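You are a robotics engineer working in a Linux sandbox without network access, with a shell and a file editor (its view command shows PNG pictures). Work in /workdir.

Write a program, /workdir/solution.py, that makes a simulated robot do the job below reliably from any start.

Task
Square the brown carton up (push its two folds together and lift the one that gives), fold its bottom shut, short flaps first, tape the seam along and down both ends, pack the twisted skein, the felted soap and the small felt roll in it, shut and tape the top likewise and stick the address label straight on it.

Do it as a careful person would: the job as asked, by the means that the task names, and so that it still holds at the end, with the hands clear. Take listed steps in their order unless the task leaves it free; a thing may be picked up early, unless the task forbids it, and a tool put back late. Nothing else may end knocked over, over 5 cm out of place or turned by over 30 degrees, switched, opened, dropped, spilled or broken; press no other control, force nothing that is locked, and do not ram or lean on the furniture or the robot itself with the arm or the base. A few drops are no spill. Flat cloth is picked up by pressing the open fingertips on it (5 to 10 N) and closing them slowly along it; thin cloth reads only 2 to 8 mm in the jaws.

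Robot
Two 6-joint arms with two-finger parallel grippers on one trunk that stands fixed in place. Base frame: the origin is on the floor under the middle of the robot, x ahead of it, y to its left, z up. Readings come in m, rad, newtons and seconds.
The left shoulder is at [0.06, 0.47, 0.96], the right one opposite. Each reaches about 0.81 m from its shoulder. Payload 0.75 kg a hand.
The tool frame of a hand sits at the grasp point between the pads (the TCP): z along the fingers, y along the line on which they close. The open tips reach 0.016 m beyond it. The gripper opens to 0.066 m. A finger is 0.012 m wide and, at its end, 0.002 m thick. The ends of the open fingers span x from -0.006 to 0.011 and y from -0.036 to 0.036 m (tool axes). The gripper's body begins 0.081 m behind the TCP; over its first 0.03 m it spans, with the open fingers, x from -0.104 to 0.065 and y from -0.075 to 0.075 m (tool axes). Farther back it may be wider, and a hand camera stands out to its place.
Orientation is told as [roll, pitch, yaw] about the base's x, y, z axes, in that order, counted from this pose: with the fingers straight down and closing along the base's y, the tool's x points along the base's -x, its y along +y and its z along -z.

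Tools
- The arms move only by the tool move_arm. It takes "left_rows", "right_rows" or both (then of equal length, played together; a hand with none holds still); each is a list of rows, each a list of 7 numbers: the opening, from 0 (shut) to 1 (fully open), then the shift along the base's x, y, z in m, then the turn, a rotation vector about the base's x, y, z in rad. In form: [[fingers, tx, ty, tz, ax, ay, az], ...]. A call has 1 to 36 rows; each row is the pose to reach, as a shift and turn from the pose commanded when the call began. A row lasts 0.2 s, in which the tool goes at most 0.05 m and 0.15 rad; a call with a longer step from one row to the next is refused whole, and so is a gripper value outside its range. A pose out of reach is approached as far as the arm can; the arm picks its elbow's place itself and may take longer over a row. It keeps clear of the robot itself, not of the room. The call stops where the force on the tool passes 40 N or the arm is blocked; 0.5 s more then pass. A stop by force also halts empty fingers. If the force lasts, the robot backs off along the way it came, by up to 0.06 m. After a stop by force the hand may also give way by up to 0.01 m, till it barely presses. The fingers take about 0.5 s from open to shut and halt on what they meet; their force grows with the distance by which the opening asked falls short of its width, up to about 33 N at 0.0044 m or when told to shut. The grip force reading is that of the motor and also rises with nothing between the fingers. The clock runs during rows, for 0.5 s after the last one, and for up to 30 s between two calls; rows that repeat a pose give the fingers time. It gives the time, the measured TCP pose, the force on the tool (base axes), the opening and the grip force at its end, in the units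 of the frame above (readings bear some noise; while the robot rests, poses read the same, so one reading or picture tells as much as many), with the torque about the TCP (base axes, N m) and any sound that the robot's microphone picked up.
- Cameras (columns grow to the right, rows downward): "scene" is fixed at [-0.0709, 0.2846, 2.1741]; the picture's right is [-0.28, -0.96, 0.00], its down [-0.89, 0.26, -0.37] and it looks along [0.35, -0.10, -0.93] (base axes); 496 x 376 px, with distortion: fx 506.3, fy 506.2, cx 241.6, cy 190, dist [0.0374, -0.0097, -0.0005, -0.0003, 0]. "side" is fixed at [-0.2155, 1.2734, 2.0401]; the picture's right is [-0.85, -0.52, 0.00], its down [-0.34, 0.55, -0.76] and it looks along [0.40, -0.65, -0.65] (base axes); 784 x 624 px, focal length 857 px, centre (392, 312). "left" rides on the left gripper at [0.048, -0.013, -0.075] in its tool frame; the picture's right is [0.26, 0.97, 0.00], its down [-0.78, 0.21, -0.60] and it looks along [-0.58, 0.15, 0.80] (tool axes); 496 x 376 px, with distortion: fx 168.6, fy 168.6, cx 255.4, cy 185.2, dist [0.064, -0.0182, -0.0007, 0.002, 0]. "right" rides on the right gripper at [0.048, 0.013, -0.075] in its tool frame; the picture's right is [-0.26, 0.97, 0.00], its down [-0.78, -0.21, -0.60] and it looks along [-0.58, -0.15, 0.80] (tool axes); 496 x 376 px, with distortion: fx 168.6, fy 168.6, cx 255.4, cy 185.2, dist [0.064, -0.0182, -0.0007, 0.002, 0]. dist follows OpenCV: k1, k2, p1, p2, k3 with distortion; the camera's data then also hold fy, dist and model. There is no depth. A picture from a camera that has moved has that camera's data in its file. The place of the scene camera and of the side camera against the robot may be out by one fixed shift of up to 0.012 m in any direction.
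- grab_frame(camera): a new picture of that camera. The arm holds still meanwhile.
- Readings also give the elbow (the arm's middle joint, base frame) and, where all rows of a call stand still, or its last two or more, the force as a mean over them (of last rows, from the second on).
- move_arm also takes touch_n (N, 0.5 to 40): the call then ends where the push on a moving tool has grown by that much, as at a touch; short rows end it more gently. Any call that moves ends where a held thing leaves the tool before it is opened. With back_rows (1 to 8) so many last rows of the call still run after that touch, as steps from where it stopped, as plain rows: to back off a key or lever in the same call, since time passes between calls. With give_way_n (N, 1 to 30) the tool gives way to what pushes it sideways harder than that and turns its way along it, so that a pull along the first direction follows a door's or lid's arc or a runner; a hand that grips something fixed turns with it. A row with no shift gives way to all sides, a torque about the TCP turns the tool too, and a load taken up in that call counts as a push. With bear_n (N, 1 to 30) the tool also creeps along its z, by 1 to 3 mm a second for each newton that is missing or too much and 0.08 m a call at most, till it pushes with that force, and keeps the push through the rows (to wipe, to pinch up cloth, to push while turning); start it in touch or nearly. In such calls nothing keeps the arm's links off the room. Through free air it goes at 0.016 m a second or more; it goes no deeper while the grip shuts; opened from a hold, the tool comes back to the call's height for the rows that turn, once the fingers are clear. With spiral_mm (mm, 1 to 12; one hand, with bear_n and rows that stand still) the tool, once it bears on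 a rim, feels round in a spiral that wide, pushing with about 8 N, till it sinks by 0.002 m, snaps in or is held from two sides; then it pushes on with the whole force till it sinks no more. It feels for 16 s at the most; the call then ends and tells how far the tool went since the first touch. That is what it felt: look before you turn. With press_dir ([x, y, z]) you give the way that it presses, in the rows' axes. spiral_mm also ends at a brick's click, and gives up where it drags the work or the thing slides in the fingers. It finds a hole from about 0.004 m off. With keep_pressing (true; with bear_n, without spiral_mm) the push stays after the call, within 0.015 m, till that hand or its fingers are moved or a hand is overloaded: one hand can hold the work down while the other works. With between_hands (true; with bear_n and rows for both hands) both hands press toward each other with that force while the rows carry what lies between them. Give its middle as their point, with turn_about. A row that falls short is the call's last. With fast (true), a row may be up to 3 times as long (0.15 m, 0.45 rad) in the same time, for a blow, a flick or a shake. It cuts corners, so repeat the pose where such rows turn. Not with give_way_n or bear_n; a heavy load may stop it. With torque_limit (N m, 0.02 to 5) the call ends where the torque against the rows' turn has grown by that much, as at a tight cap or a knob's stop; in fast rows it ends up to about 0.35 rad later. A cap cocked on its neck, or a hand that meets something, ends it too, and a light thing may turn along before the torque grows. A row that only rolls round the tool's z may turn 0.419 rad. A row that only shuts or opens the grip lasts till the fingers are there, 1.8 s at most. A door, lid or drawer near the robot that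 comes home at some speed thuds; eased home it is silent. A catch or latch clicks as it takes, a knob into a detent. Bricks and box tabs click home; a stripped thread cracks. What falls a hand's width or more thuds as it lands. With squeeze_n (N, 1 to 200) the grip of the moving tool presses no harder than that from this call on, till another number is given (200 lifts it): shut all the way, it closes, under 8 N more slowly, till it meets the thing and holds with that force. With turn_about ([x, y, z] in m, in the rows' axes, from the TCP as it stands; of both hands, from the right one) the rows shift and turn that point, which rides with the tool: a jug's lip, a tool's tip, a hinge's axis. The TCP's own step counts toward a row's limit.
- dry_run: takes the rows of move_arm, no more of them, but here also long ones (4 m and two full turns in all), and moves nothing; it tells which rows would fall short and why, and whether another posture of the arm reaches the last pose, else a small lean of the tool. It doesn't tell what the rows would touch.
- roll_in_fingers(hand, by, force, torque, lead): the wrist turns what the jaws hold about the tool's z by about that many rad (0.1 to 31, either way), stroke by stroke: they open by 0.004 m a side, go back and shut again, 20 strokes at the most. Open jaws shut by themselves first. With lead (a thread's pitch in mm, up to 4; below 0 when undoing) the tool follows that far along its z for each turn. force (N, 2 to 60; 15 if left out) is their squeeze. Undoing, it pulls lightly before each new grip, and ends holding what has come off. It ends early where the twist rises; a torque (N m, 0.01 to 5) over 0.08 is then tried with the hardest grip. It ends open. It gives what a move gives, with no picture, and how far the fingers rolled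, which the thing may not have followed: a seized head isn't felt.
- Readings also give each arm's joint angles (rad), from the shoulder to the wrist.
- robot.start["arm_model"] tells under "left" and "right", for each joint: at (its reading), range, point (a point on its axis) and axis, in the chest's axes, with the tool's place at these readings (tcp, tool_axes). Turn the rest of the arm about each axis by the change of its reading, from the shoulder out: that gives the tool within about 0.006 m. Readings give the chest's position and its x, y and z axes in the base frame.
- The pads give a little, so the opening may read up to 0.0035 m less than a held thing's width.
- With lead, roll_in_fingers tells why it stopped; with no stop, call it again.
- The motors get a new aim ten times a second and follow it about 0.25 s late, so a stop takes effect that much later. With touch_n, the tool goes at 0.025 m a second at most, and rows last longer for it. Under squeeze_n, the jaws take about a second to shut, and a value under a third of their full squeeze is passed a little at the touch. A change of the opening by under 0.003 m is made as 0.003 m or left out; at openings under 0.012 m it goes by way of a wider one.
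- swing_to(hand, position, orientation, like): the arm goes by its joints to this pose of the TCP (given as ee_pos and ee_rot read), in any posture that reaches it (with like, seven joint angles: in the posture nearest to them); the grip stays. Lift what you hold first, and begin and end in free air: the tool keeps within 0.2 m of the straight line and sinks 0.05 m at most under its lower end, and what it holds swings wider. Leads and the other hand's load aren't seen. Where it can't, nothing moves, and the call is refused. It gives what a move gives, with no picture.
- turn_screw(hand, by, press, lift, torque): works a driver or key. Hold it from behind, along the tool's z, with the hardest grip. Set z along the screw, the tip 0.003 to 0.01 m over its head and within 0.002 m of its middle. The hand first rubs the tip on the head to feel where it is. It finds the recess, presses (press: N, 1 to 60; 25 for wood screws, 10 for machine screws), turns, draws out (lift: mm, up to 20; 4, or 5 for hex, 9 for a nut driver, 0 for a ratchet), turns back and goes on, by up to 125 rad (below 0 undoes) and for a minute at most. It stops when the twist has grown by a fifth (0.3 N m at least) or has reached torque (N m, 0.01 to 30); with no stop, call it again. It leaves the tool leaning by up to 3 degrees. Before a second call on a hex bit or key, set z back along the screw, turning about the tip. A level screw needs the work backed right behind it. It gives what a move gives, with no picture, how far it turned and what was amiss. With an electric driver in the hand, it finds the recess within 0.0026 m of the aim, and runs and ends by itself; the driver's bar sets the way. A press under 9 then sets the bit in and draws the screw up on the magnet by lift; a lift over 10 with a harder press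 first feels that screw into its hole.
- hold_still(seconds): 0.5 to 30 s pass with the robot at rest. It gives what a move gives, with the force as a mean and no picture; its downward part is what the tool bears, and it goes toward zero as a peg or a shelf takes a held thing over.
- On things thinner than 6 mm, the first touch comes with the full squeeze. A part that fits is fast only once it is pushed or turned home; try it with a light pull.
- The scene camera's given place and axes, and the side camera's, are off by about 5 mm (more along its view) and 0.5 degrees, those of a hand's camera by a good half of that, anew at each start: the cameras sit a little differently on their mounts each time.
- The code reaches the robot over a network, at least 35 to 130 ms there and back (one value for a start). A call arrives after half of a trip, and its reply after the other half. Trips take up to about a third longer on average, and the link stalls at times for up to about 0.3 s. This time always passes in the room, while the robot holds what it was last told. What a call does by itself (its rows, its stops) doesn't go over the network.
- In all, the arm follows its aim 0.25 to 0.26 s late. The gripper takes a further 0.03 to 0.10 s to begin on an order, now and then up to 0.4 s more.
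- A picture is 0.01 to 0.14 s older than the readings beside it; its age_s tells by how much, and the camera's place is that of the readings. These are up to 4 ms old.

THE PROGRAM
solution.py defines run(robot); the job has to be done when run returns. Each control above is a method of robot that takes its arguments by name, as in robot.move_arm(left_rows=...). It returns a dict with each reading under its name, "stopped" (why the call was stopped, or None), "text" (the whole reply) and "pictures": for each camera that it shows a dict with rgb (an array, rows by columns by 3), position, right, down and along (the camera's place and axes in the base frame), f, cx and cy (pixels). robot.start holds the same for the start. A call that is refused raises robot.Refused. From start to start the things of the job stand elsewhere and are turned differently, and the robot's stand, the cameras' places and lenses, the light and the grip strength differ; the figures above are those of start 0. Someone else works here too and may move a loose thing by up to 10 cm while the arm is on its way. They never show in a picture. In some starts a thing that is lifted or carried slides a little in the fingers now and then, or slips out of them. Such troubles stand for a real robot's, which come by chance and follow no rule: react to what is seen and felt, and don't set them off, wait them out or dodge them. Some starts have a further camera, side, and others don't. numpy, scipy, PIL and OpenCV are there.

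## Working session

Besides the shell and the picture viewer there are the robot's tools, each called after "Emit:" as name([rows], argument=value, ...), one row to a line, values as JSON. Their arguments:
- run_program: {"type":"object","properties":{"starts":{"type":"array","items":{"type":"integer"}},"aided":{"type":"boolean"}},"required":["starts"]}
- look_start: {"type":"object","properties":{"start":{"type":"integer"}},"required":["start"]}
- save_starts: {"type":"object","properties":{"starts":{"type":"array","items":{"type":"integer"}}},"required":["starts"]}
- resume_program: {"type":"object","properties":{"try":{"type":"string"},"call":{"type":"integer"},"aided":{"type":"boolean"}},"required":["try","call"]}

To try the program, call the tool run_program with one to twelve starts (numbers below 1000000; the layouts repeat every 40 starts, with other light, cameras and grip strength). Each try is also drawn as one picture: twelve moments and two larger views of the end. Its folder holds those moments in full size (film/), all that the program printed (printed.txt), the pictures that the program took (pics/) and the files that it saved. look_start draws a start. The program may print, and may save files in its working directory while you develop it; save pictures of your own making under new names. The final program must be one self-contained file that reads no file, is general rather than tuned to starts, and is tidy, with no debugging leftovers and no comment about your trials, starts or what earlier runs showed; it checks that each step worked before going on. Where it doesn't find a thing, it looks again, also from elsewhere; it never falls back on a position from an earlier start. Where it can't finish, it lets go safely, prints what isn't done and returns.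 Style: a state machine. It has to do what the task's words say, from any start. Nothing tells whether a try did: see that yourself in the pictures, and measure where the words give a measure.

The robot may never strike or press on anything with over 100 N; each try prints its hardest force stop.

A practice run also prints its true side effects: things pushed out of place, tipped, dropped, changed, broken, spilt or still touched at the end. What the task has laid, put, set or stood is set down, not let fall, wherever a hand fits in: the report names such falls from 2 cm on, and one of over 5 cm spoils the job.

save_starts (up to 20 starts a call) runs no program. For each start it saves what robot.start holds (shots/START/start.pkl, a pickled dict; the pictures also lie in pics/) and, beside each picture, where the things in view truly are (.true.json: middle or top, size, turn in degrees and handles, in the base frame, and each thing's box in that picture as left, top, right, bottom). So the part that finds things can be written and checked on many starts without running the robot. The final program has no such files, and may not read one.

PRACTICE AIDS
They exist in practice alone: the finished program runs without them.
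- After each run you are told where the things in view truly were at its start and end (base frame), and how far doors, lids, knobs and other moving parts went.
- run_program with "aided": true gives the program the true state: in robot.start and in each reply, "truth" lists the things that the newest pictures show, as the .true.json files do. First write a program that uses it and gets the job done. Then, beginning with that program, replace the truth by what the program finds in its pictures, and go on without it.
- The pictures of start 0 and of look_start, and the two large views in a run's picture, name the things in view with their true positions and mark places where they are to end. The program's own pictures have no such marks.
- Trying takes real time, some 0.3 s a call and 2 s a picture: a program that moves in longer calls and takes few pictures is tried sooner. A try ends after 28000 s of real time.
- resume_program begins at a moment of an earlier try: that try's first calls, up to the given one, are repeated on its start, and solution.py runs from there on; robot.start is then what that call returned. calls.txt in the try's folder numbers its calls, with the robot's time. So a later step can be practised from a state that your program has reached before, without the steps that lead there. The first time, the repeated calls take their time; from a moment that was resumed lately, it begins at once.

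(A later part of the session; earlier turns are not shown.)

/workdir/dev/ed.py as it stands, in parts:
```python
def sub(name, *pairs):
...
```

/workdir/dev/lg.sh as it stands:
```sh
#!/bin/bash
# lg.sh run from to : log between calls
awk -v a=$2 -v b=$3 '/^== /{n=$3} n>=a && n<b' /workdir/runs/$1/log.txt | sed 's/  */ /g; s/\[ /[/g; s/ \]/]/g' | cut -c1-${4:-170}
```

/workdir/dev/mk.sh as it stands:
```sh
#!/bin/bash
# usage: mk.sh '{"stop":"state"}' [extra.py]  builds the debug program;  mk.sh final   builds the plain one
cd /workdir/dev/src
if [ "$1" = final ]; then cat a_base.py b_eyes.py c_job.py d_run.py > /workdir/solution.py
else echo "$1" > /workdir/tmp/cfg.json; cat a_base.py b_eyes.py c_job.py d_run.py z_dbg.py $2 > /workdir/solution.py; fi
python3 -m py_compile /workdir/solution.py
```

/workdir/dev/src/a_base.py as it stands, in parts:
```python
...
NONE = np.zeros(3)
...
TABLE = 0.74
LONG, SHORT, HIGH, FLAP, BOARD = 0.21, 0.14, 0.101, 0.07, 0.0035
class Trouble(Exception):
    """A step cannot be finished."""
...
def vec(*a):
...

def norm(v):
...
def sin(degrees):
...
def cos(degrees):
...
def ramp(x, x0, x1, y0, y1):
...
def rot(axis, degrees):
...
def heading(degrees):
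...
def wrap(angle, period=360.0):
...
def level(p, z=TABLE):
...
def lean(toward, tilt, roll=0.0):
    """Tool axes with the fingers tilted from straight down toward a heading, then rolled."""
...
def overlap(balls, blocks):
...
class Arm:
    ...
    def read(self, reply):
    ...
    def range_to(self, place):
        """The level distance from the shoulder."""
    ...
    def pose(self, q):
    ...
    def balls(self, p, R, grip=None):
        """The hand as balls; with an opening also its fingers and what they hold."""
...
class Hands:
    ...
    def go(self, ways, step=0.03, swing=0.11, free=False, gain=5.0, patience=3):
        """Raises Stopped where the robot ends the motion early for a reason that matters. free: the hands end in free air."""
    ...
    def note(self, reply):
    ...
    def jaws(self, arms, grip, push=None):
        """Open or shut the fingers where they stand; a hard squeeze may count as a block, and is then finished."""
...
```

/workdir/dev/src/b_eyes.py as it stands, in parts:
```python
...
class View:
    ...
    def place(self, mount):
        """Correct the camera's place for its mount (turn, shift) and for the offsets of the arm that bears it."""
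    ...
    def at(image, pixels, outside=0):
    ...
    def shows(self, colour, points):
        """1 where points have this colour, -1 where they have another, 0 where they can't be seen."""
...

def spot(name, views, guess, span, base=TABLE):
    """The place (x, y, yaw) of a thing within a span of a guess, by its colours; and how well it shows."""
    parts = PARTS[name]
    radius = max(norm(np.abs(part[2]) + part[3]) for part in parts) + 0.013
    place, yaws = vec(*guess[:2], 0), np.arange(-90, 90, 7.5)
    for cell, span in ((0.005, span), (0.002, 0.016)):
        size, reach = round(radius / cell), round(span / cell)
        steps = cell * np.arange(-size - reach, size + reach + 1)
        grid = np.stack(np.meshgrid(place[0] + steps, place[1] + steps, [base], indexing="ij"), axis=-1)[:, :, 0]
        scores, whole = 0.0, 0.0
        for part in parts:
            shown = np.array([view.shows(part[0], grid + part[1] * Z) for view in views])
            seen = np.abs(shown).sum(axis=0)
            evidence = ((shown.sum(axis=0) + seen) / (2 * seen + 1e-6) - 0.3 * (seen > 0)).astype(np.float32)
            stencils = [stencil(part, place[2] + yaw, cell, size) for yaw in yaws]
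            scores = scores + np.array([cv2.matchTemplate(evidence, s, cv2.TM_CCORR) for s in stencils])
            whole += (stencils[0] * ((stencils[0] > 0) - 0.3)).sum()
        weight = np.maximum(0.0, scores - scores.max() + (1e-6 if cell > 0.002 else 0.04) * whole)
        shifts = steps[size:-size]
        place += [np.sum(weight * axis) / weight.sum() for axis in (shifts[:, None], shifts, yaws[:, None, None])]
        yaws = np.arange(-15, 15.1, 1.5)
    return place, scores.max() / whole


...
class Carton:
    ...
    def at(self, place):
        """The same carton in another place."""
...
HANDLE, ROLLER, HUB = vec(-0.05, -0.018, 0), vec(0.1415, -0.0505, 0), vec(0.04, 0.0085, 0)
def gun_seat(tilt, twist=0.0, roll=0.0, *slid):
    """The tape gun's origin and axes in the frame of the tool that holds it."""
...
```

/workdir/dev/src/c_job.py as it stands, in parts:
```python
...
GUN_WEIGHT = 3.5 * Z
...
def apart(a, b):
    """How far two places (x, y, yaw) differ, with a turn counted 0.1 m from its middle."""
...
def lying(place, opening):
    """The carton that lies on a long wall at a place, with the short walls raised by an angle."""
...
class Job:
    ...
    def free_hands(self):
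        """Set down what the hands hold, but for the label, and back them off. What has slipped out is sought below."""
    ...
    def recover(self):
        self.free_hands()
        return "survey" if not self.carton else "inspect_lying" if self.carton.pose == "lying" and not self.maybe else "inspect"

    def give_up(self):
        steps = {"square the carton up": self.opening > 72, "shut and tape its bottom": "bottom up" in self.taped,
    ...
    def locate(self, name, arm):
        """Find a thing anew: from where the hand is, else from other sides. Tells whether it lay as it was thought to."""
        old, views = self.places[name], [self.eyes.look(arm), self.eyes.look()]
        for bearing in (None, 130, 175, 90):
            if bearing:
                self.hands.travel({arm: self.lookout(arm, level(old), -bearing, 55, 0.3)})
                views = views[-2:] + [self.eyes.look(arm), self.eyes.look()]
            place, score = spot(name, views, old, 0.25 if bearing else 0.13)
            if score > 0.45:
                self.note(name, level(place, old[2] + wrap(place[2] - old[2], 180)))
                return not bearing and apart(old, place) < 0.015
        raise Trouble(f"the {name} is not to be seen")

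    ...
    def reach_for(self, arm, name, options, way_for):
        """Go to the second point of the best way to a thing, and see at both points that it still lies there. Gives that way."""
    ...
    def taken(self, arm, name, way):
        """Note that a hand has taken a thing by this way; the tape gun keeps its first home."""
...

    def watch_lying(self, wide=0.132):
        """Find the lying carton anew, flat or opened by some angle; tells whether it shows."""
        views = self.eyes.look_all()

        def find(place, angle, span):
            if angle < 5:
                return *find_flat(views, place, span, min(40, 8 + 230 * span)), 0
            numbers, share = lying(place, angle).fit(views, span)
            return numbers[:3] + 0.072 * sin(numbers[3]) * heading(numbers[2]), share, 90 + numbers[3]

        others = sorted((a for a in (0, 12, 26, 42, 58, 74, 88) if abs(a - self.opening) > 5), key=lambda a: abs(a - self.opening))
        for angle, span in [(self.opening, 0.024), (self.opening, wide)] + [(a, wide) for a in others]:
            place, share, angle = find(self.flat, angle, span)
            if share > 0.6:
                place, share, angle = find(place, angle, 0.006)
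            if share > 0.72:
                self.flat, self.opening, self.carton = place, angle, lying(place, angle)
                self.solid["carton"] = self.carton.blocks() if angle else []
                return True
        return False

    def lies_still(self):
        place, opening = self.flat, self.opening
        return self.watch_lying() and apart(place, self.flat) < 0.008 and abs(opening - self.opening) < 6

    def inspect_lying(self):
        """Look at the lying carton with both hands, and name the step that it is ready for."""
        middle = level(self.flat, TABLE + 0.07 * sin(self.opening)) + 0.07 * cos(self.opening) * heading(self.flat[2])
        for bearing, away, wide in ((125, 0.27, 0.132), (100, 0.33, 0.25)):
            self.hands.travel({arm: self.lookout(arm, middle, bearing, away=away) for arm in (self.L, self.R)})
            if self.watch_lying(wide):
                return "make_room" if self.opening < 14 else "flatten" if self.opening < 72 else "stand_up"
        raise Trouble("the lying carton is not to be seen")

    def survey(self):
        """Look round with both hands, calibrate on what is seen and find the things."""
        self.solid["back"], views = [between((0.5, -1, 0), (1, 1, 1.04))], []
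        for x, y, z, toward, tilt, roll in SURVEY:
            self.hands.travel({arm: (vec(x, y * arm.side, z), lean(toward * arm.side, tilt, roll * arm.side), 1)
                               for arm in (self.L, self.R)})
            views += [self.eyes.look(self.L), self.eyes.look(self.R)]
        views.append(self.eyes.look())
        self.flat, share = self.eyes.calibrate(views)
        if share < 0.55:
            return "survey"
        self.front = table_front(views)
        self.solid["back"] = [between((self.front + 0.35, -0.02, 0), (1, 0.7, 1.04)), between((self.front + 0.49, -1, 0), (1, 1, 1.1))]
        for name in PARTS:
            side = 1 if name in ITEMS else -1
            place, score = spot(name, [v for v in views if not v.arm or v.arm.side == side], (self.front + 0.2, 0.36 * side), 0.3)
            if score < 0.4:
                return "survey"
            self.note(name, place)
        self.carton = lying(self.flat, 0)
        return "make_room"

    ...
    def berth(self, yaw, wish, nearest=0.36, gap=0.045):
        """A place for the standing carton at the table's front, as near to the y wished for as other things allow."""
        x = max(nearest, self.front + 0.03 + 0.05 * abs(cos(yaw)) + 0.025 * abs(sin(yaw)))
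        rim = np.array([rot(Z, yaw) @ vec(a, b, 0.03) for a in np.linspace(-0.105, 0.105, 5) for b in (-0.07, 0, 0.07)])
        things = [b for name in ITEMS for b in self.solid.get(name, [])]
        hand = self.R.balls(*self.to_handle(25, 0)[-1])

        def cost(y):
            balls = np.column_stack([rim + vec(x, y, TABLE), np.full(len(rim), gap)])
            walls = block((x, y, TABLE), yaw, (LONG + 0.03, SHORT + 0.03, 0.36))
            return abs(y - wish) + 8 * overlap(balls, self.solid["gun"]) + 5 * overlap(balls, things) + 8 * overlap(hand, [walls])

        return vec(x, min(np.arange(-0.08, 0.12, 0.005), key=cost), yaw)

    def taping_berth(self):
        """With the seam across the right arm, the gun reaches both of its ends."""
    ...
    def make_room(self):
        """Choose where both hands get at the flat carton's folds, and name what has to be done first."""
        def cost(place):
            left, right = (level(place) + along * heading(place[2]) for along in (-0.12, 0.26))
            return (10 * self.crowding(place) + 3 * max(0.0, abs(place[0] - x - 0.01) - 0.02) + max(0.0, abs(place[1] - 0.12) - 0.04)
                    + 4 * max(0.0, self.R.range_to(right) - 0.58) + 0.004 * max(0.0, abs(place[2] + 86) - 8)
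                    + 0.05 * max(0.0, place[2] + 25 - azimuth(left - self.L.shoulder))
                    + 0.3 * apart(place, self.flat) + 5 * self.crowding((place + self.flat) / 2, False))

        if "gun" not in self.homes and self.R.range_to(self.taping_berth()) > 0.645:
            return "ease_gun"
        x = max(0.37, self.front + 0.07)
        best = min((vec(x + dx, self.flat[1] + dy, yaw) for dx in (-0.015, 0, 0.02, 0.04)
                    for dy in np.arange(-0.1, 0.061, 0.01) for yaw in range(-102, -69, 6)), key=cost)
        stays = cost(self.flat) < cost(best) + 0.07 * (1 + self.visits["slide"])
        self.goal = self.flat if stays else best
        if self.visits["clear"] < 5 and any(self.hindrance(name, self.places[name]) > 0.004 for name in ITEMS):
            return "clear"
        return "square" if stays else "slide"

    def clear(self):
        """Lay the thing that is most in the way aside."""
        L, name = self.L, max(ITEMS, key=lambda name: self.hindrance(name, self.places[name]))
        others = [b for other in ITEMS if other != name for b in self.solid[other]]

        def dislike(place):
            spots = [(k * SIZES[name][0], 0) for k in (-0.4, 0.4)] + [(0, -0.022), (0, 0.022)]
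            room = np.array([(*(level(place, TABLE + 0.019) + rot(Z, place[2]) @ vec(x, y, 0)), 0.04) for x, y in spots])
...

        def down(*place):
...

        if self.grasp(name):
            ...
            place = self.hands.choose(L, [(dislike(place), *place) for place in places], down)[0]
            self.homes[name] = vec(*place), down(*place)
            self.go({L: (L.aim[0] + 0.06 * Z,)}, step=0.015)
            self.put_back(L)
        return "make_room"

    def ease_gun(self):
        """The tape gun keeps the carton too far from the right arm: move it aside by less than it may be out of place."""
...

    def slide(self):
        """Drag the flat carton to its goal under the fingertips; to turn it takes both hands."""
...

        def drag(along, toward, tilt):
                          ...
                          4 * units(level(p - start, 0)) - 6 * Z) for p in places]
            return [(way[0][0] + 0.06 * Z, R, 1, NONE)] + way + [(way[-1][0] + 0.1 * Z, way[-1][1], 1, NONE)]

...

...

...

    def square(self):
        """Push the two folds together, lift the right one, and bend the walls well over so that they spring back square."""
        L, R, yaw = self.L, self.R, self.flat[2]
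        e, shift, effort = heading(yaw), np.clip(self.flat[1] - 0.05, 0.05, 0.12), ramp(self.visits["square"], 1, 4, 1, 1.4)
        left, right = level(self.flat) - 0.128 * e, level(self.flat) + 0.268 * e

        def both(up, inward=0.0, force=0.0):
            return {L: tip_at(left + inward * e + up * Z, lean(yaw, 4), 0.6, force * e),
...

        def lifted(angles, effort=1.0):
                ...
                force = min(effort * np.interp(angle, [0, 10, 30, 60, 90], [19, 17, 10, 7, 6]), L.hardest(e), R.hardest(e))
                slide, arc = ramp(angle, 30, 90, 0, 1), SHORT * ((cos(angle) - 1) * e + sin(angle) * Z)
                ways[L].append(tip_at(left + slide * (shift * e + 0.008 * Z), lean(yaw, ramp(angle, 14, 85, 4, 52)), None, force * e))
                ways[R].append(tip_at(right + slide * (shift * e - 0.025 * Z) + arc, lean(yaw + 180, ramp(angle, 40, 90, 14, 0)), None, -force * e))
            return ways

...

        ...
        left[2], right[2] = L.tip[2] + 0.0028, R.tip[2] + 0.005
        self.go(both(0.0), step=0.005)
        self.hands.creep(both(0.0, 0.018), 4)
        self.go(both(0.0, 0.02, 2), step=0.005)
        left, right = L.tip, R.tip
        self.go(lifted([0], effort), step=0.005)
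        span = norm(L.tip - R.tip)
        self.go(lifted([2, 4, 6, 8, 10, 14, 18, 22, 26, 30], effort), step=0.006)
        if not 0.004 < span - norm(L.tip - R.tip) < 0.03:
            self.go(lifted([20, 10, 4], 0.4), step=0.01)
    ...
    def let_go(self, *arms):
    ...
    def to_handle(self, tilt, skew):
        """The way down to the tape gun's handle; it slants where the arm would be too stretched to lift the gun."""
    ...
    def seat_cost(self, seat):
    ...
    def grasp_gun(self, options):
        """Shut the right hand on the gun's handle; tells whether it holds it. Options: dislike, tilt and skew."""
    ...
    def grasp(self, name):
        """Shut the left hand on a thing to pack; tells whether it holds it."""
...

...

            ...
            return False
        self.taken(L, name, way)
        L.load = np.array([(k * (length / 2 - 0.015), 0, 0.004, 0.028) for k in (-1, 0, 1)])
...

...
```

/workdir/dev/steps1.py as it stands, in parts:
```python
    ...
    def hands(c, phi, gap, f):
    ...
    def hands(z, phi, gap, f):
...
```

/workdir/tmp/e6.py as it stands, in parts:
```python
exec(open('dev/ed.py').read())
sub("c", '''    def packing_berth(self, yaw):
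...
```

```bash
cd /workdir && cat > tmp/e1.py <<'E'
exec(open('dev/ed.py').read())
sub("b", "np.arange(-90, 90, 7.5)\n", "np.arange(-0.5, 0.5, 7.5 / period(name)) * period(name)\n",
 "def spot(name,", '''def period(name):
    """The turn after which a thing looks the same again."""
    return 360 if name == "gun" else 180


def spot(name,''')
sub("c", "wrap(place[2] - old[2], 180)", "wrap(place[2] - old[2], period(name))",
 '''    def taken(self, arm, name, way):…pose in way]
''', '''    def taken(self, arm, name, home, way):
        """Note that a hand has taken a thing, where it is to be put back, and the way down to there."""
        arm.holds, self.solid[name], self.homes[name] = name, [], (home, [pose[:2] for pose in way])
''',
 "self.taken(L, name, way)", "self.taken(L, name, self.places[name], way)",
 "            self.homes[name] = vec(*place), down(*place)\n", "            self.taken(L, name, vec(*place), down(*place))\n",
 '''        self.free_hands()
        return "survey" if''', '''        self.free_hands()
        if self.carton and self.gun_astray and self.visits["drag_gun"] < 4:
            return "drag_gun"
        return "survey" if''',
 "        self.carton = lying(self.flat, 0)\n", '        self.carton, self.homes["gun"] = lying(self.flat, 0), (self.places["gun"], [])\n',
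 "self.to_handle(25, 0)[-1]", 'self.to_handle(self.homes["gun"][0], 25, 0)[-1]',
 '''        if "gun" not in self.homes and self.R.range_to(self.taping_berth()) > 0.645:
            return "ease_gun"
''', '''        if not self.visits["drag_gun"] and self.R.range_to(self.taping_berth()) > 0.645:
            self.homes["gun"] = self.places["gun"] - 0.03 * Y, []
            return "drag_gun"
''',
 '''"""Choose where both hands get at the flat carton's folds, and name what has to be done first."""''',
 '''"""Choose where both hands get at the flat carton's folds, and name what has to be done first.

        A tape gun that keeps the carton too far from the right arm is moved aside by less than it may be out of place.
        """''',
 '''    def ease_gun(self):…    def slide(self):''', '    def slide(self):',
 '''    def to_handle(self, tilt, skew):…(0, 0))]
''', '''    def to_handle(self, place, tilt, skew, behind=0.0, roll=180):
        """The way down to the tape gun's handle; it slants where the arm would be too stretched to lift the gun."""
        p, axes = level(place, TABLE + 0.029) + rot(Z, place[2]) @ (HANDLE - behind * X), lean(place[2] + skew, tilt, roll)
        back = ramp(self.R.range_to(p), 0.56, 0.63, 0, 0.06) * heading(place[2])
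        return [(p + z * Z - k * back, axes, 0.85) for z, k in ((0.13, 1), (0.062, 0), (0, 0))]

    @property
    def gun_astray(self):
        return norm((self.places["gun"] - self.homes["gun"][0]) * vec(1, 1, 0.0015)) > 0.02

    def hemming(self, *grasp):
        """How deep the hand at the gun's handle, fingers and all, would reach into what stands around."""
        return overlap(self.R.balls(*self.to_handle(self.places["gun"], *grasp)[2]), self.solid["label"] + self.solid.get("carton", []))
''',
 '''    def grasp_gun(self, options):…        return "right_gun"
''', '''    def grasp_gun(self, options, yielding=0.0):
        """Shut the right hand on the gun's handle; tells whether it holds it. Its home yields by a share to where it lies."""
        R, old = self.R, self.homes["gun"][0]

        def home():
            return old + yielding * (self.places["gun"] - old)

        way = self.reach_for(R, "gun", options, lambda *grasp: self.to_handle(self.places["gun"], *grasp) + self.to_handle(home(), *grasp)[::-1])
        if yielding and self.gun_astray and self.hemming(35, 0) > 0.004:
            raise Trouble("the fingers have no room at the tape gun")
        self.go({R: way[2]}, step=0.012)
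        self.hands.jaws([R], 0)
        if not 0.018 < R.width < 0.026:
            self.let_go(R)
            return False
        self.taken(R, "gun", home(), way[:2:-1])
        return True

    def drag_gun(self):
        """Slide the tape gun to its home, by the part of its handle that the fingers get at."""
        R = self.R
        self.locate("gun", R)
        grasps = [(tilt, 0, behind, roll) for tilt in (-20, 0, 20, 35) for behind in (0, 0.04, 0.08) for roll in (0, 180)]
        if self.gun_astray and self.grasp_gun([(100 * self.hemming(*grasp) + 10 * grasp[2], *grasp) for grasp in grasps]):
            (home, way), R.holds = self.homes["gun"], None
            self.go({R: (*way[2], None, 0.5 * GUN_WEIGHT)}, step=0.005, swing=0.04)
            self.note("gun", home)
        return "recover"

    def take_gun(self):
        """A gun that someone has moved will be put back midway between its two places."""
        R = self.R
        if not self.grasp_gun([(self.seat_cost(gun_seat(tilt)) + 0.04 * abs(skew), tilt, skew)
                               for tilt in range(25, 41, 5) for skew in (-6, -3, 0, 3, 6)], 0.5):
            return "recover" if self.gun_astray else "take_gun"
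        self.seat = gun_seat(math.degrees(math.acos(-R.R[2, 2])))
        self.go({R: (self.to_handle(self.places["gun"], 0, 0)[0][0], None, None, GUN_WEIGHT)}, step=0.015)
        return "right_gun"
''',
 "            if share > 0.72:\n                self.flat,", "            if share > (0.64 if apart(place, self.flat) < 0.006 else 0.72):\n                self.flat,",
 '"make_room" if self.opening < 14', '"make_room" if self.opening < 25',
 "return [(way[0][0] + 0.06 * Z, R, 1, NONE)] + way", "return [(way[0][0] + (0.06 + SHORT * sin(self.opening)) * Z, R, 1, NONE)] + way",
 "        L, R, yaw = self.L, self.R, self.flat[2]\n", "        L, R, yaw, ajar = self.L, self.R, self.flat[2], max(0.0, self.opening - 3)\n",
 "        def both(up, inward", '''        def arc(angle):
            return SHORT * ((cos(angle) - 1) * e + sin(angle) * Z)

        def both(up, inward''',
 "slide, arc = ramp(angle, 30, 90, 0, 1), SHORT * ((cos(angle) - 1) * e + sin(angle) * Z)", "slide = ramp(angle, 30, 90, 0, 1)",
 "shift * e + 0.008 * Z", "shift * e + 0.012 * Z",
 "0.025 * Z) + arc, lean", "0.025 * Z) + arc(angle), lean",
 "        self.go(both(0.0), step=0.005)\n", "        right += arc(ajar)\n        self.go(both(0.0), step=0.005)\n",
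 "        left, right = L.tip, R.tip\n        self.go(lifted([0], effort)", "        left, right = L.tip, R.tip - arc(ajar)\n        self.go(lifted([ajar], effort)",
 "lifted([2, 4, 6, 8, 10, 14, 18, 22, 26, 30], effort)", "lifted([angle for angle in (2, 4, 6, 8, 10, 14, 18, 22, 26, 30) if angle > ajar], effort)",
 "if not 0.004 < span", "if not ramp(ajar, 0, 22, 0.004, -0.002) < span",
)
E
cat dev/ed.py; python3 tmp/e1.py && python3 - <<'E'
exec(open('/workdir/dev/ed.py').read())
sub("z", '''        for k, v in old.homes.items():…way_back]
''', '''        if "gun" in old.places: old.homes.setdefault("gun", (old.places["gun"], []))
''')
E
dev/mk.sh '{"max":8,"lines":3,"stop":"fold_short"}'
```

```text
def sub(name, *pairs):
    path = "/workdir/dev/src/" + {"a": "a_base.py", "b": "b_eyes.py", "c": "c_job.py", "d": "d_run.py", "z": "z_dbg.py"}[name]
    s = open(path).read()
    for a, b in zip(pairs[::2], pairs[1::2]):
        if "…" in a:
            x, y = a.split("…"); assert s.count(x) == 1, (s.count(x), x); i = s.index(x); j = s.index(y, i + len(x)) + len(y); s = s[:i] + b + s[j:]
        else:
            assert s.count(a) == 1, (s.count(a), a); s = s.replace(a, b)
    open(path, "w").write(s)
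```

Emit:
resume_program(try="150_start122", call=51, aided=true)

```text
start 122: the program ran to its end; ended at 165 s after 44 calls; force stops 1, the hardest at 41 N; side effects: none; picture: runs/151_start122/film.png
truly, at the start (base frame, m): brown carton middle [0.379, 0.138, 0.742], turned -82.0 degrees; twisted skein middle [0.294, 0.369, 0.758], turned -112.0 degrees; brown carton inside top [0.335, 0.131, 0.813], turned -82.0 degrees; felted soap middle [0.41, 0.369, 0.756], turned 144.0 degrees; small felt roll middle [0.497, 0.365, 0.759], turned -94.0 degrees; address label middle [0.541, -0.487, 0.815], turned -92.0 degrees; brown carton back bottom flap middle [0.312, -0.013, 0.751], turned to 0.0 degrees (shut 90.0, open 0.0); brown carton back wall middle [0.398, -0.001, 0.751], turned to 178.0 degrees (shut 90.0, open 0.0); brown carton front bottom flap middle [0.293, 0.126, 0.742], turned to 0.0 degrees (shut 90.0, open 0.0); brown carton left bottom flap middle [0.292, 0.161, 0.748], turned to 0.0 degrees (shut 90.0, open 0.0); brown carton back top flap middle [0.483, 0.011, 0.751], turned to 0.0 degrees (shut 90.0, open 0.0); brown carton left wall middle [0.374, 0.172, 0.748], turned to 2.0 degrees (shut 90.0, open 0.0); brown carton front top flap middle [0.464, 0.149, 0.742], turned to 0.0 degrees (shut 90.0, open 0.0); brown carton left top flap middle [0.456, 0.184, 0.748], turned to 0.0 degrees (shut 90.0, open 0.0); leaflet middle [0.634, 0.27, 0.887], turned -90.0 degrees; teal tape gun middle [0.481, -0.309, 0.769], turned -6.0 degrees
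truly, at the end (base frame, m): brown carton middle [0.319, 0.003, 0.861], turned -46.0 degrees; twisted skein middle [0.294, 0.369, 0.758], turned -112.0 degrees; brown carton inside top [0.371, 0.052, 0.906], turned -46.0 degrees; felted soap middle [0.41, 0.369, 0.756], turned 144.0 degrees; small felt roll middle [0.497, 0.365, 0.759], turned -94.0 degrees; address label middle [0.541, -0.487, 0.815], turned -92.0 degrees; brown carton left bottom flap middle [0.312, 0.108, 0.944], turned to 1.4 degrees (shut 90.0, open 0.0); brown carton front bottom flap middle [0.319, 0.003, 0.948], turned to 0.7 degrees (shut 90.0, open 0.0); brown carton right bottom flap middle [0.458, -0.046, 0.944], turned to -0.1 degrees (shut 90.0, open 0.0); brown carton back bottom flap middle [0.45, 0.06, 0.948], turned to 0.6 degrees (shut 90.0, open 0.0); brown carton left wall middle [0.311, 0.109, 0.861], turned to 69.2 degrees (shut 90.0, open 0.0); brown carton right wall middle [0.458, -0.046, 0.861], turned to 69.2 degrees (shut 90.0, open 0.0); brown carton back wall middle [0.45, 0.06, 0.861], turned to 110.8 degrees (shut 90.0, open 0.0); brown carton left top flap middle [0.311, 0.11, 0.779], turned to -1.5 degrees (shut 90.0, open 0.0); brown carton front top flap middle [0.321, 0.004, 0.775], turned to 3.7 degrees (shut 90.0, open 0.0); brown carton right top flap middle [0.458, -0.045, 0.779], turned to 1.4 degrees (shut 90.0, open 0.0)
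truly, parts that move: brown carton back bottom flap turns from 90 (shut) to 0 (open) degrees: 0 at the start, 0 to 6.3 on the way, 0.6 at the end; brown carton back wall turns from 90 (shut) to 0 (open) degrees: 178 at the start, 45 to 178 on the way, 110.8 at the end; brown carton front bottom flap turns from 90 (shut) to 0 (open) degrees: 0 at the start, 0 to 0.7 on the way, 0.7 at the end; brown carton left bottom flap turns from 90 (shut) to 0 (open) degrees: 0 at the start, -1.9 to 2.6 on the way, 1.4 at the end; brown carton back top flap turns from 90 (shut) to 0 (open) degrees: 0 at the start, -0.6 to 0.1 on the way, -0.6 at the end; brown carton left wall turns from 90 (shut) to 0 (open) degrees: 2 at the start, 2 to 135 on the way, 69.2 at the end; brown carton front top flap turns from 90 (shut) to 0 (open) degrees: 0 at the start, 0 to 19.3 on the way, 3.7 at the end; brown carton left top flap turns from 90 (shut) to 0 (open) degrees: 0 at the start, -1.7 to 0 on the way, -1.5 at the end
resumed 150_start122/state051.key inspect_lying 0.002
inspect_lying@51 make_room@55 square@55 inspect_lying@77 stand_up@81 short@95 -> fold_short
```

```bash
cd /workdir && python3 - <<'E'
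exec(open('/workdir/dev/ed.py').read())
sub("c", '''    def watch_lying(self, wide=0.132):
        """Find the lying carton anew, flat or opened by some angle; tells whether it shows."""''',
'''    def watch_lying(self, wide=0.132, unmoved=0.72):
        """Find the lying carton anew, flat or opened by some angle; tells whether it shows. unmoved: how well it must in its old place."""''',
"(0.64 if apart(place, self.flat) < 0.006", "(unmoved if apart(place, self.flat) < 0.006",
"return self.watch_lying() and", "return self.watch_lying(unmoved=0.63) and")
E
dev/mk.sh '{"max":8,"lines":3}'
```

```text
(no output)
```

Emit:
resume_program(try="150_start125", call=464, aided=true)

```text
start 125: the program ran to its end; ended at 1035 s after 151 calls; force stops 0; side effects: none; picture: runs/152_start125/film.png
truly, at the start (base frame, m): brown carton middle [0.422, 0.247, 0.742], turned -72.0 degrees; twisted skein middle [0.352, 0.605, 0.758], turned 81.0 degrees; brown carton inside top [0.379, 0.233, 0.813], turned -72.0 degrees; felted soap middle [0.432, 0.432, 0.756], turned -76.0 degrees; small felt roll middle [0.483, 0.611, 0.759], turned 141.0 degrees; address label middle [0.499, -0.306, 0.815], turned -103.0 degrees; brown carton back bottom flap middle [0.383, 0.087, 0.751], turned to 0.0 degrees (shut 90.0, open 0.0); brown carton right bottom flap middle [0.398, 0.055, 0.744], turned to -0.0 degrees (shut 90.0, open 0.0); brown carton front bottom flap middle [0.34, 0.221, 0.742], turned to 0.0 degrees (shut 90.0, open 0.0); brown carton back wall middle [0.465, 0.114, 0.751], turned to 178.0 degrees (shut 90.0, open 0.0); brown carton right wall middle [0.476, 0.081, 0.744], turned to 2.0 degrees (shut 90.0, open 0.0); brown carton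 left bottom flap middle [0.333, 0.255, 0.748], turned to 0.0 degrees (shut 90.0, open 0.0); brown carton left wall middle [0.411, 0.281, 0.748], turned to 2.0 degrees (shut 90.0, open 0.0); brown carton left top flap middle [0.489, 0.306, 0.748], turned to 0.0 degrees (shut 90.0, open 0.0); leaflet middle [0.638, 0.352, 0.887], turned -85.0 degrees; brown carton back top flap middle [0.547, 0.141, 0.751], turned to 0.0 degrees (shut 90.0, open 0.0)
truly, at the end (base frame, m): brown carton middle [0.356, -0.027, 0.792], turned 156.0 degrees; twisted skein middle [0.342, 0.004, 0.766], turned 156.0 degrees; brown carton inside top [0.386, 0.038, 0.748], turned 156.0 degrees; felted soap middle [0.381, 0.078, 0.762], turned -27.0 degrees; small felt roll middle [0.35, 0.041, 0.78], turned 156.0 degrees; address label middle [0.369, 0.018, 0.845], turned -115.0 degrees; brown carton front top flap middle [0.371, 0.005, 0.843], turned to 90.3 degrees (shut 90.0, open 0.0); brown carton right top flap middle [0.321, 0.068, 0.839], turned to 90.0 degrees (shut 90.0, open 0.0); brown carton back top flap middle [0.401, 0.071, 0.843], turned to 90.3 degrees (shut 90.0, open 0.0); brown carton left top flap middle [0.451, 0.009, 0.837], turned to 93.1 degrees (shut 90.0, open 0.0); brown carton back wall middle [0.415, 0.104, 0.792], turned to 90.2 degrees (shut 90.0, open 0.0); brown carton right wall middle [0.288, 0.082, 0.792], turned to 89.8 degrees (shut 90.0, open 0.0); brown carton left wall middle [0.483, -0.006, 0.792], turned to 89.8 degrees (shut 90.0, open 0.0); brown carton front bottom flap middle [0.371, 0.005, 0.742], turned to 90.0 degrees (shut 90.0, open 0.0); brown carton right bottom flap middle [0.321, 0.068, 0.745], turned to 89.7 degrees (shut 90.0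, open 0.0); brown carton back bottom flap middle [0.401, 0.071, 0.742], turned to 90.0 degrees (shut 90.0, open 0.0)
truly, parts that move: brown carton back bottom flap turns from 90 (shut) to 0 (open) degrees: 0 at the start, 0 to 90.4 on the way, 90 at the end; brown carton right bottom flap turns from 90 (shut) to 0 (open) degrees: -0 at the start, -0 to 160.6 on the way, 89.7 at the end; brown carton front bottom flap turns from 90 (shut) to 0 (open) degrees: 0 at the start, -5 to 90.4 on the way, 90 at the end; brown carton back wall turns from 90 (shut) to 0 (open) degrees: 178 at the start, 45 to 178 on the way, 90.2 at the end; brown carton right wall turns from 90 (shut) to 0 (open) degrees: 2 at the start, 2 to 135 on the way, 89.8 at the end; brown carton left bottom flap turns from 90 (shut) to 0 (open) degrees: 0 at the start, -2 to 100.7 on the way, 89.7 at the end; brown carton left wall turns from 90 (shut) to 0 (open) degrees: 2 at the start, 2 to 135 on the way, 89.8 at the end; brown carton left top flap turns from 90 (shut) to 0 (open) degrees: 0 at the start, -3.9 to 163.5 on the way, 93.1 at the end
resumed 150_start125/state464.key recover 0.000
recover@464 drag_gun@469 recover@479 inspect@485 right@489 left@495 take_gun@502 right_gun@510 tape@513 put_gun@552 check_tape@557 take_label@568 stick_label@581 press_label@602 -> done
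```

```bash
cd /workdir && dev/lg.sh 152_start125 469 485 150; dev/lg.sh 152_start125 502 510 150 | grep spot; dev/lg.sh 152_start125 552 557 150
```

```text
== drag_gun 469
 spot gun [0.521 -0.187 21.313] 0.60 err [-3. 3.] 0
 choose right [0.0, 0.0, 0.08, 0.0] [0.6 0.3 1.7 0. 1.1 0.2] 0.88
 [472 813s travel:552] r [0.407 -0.249 0.885] e[1 1 2] r0 F[-5 -3 0] w0.0565
 spot gun [0.518 -0.188 21.554] 0.81 err [-6. 2.] 1
 [475 814s reach_for:1315] r [0.402 -0.253 0.815] e[-2 0 0] r0 F[2 1 2] w0.0565
 spot gun [0.518 -0.189 21.686] 0.87 err [-6. 1.] 1
 [477 816s grasp_gun:1846] r [0.404 -0.251 0.755] e[0 1 2] r1 F[-1 1 6] w0.0563
 [478 818s jaws:421] r [0.404 -0.253 0.753] e[0 0 0] r0 F[1 0 4] w0.0216
 [479 822s drag_gun:1861] r [0.412 -0.168 0.755] e[1 -1 2] r1 F[-4 -4 0] w0.0216
== recover 479
 [480 824s jaws:421] r [0.412 -0.166 0.755] e[1 0 2] r1 F[-3 -3 2] w0.0655
 [481 825s let_go:1609] r [0.412 -0.166 0.811] e[1 0 -2] r1 F[0 0 -3] w0.0655
 [482 828s free_hands:1259] r [0.384 -0.191 0.932] e[1 0 -1] r1 F[0 1 -5] w0.0655
 [483 829s jaws:421] l [0.278 0.104 1.02] e[1 -4 4] r1 F[1 0 -5] w0.0659
 [484 830s let_go:1609] l [0.259 0.114 1.072] e[0 -2 3] r1 F[1 0 -4] w0.0659
 [485 832s free_hands:1259] l [0.243 0.142 1.089] e[-1 -2 5] r1 F[2 -6 3] w0.0659
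 spot gun [0.539 -0.128 9.306] 0.86 err [-4. 3.] 0
 spot gun [0.539 -0.13 8.711] 0.93 err [-4. 1.] -0
== put_gun 552
 held 45/3 roller [0.135 0.039 0.136] q0.81
 choose right [] [0.8 0.4 1.7 -0.8 0.5 -2.] 0.23
 [554 943s travel:552] r [0.501 -0.152 0.896] e[2 -1 10] r1 F[7 7 -8] w0.0216 T0.44 g33
 [555 947s put_back:1239] r [0.501 -0.151 0.77] e[1 1 12] r1 F[-4 -4 3] w0.0218 T0.48 g33
 [556 948s jaws:421] r [0.502 -0.15 0.769] e[2 1 11] r0 F[-5 -4 4] w0.0659
 [557 950s put_back:1242] r [0.501 -0.151 0.894] e[1 0 8] r0 F[1 0 -4] w0.0659
```

View /workdir/runs/152_start125/film.png

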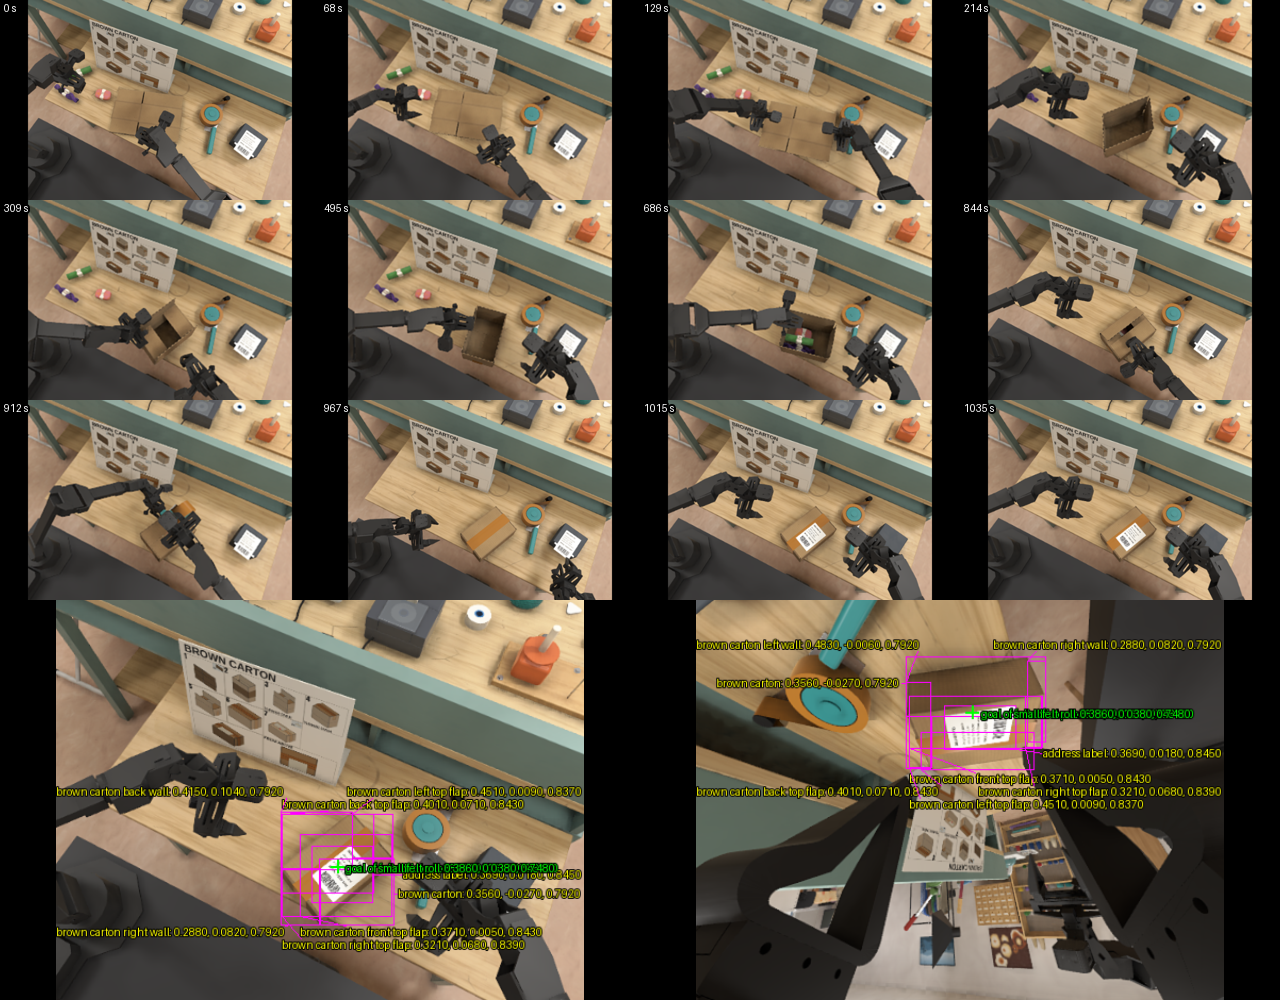

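```bash
cd /workdir && dev/mk.sh '{"max":8,"lines":2}' && wc -l dev/src/*.py solution.py && python3 -c "import ast;ast.parse(open('solution.py').read())"
```

```text
   552 dev/src/a_base.py
   570 dev/src/b_eyes.py
  1129 dev/src/c_job.py
     6 dev/src/d_run.py
    16 dev/src/t1.py
    23 dev/src/x1.py
    17 dev/src/x2.py
     9 dev/src/x3.py
   192 dev/src/z_dbg.py
  2449 solution.py
  4963 total
```

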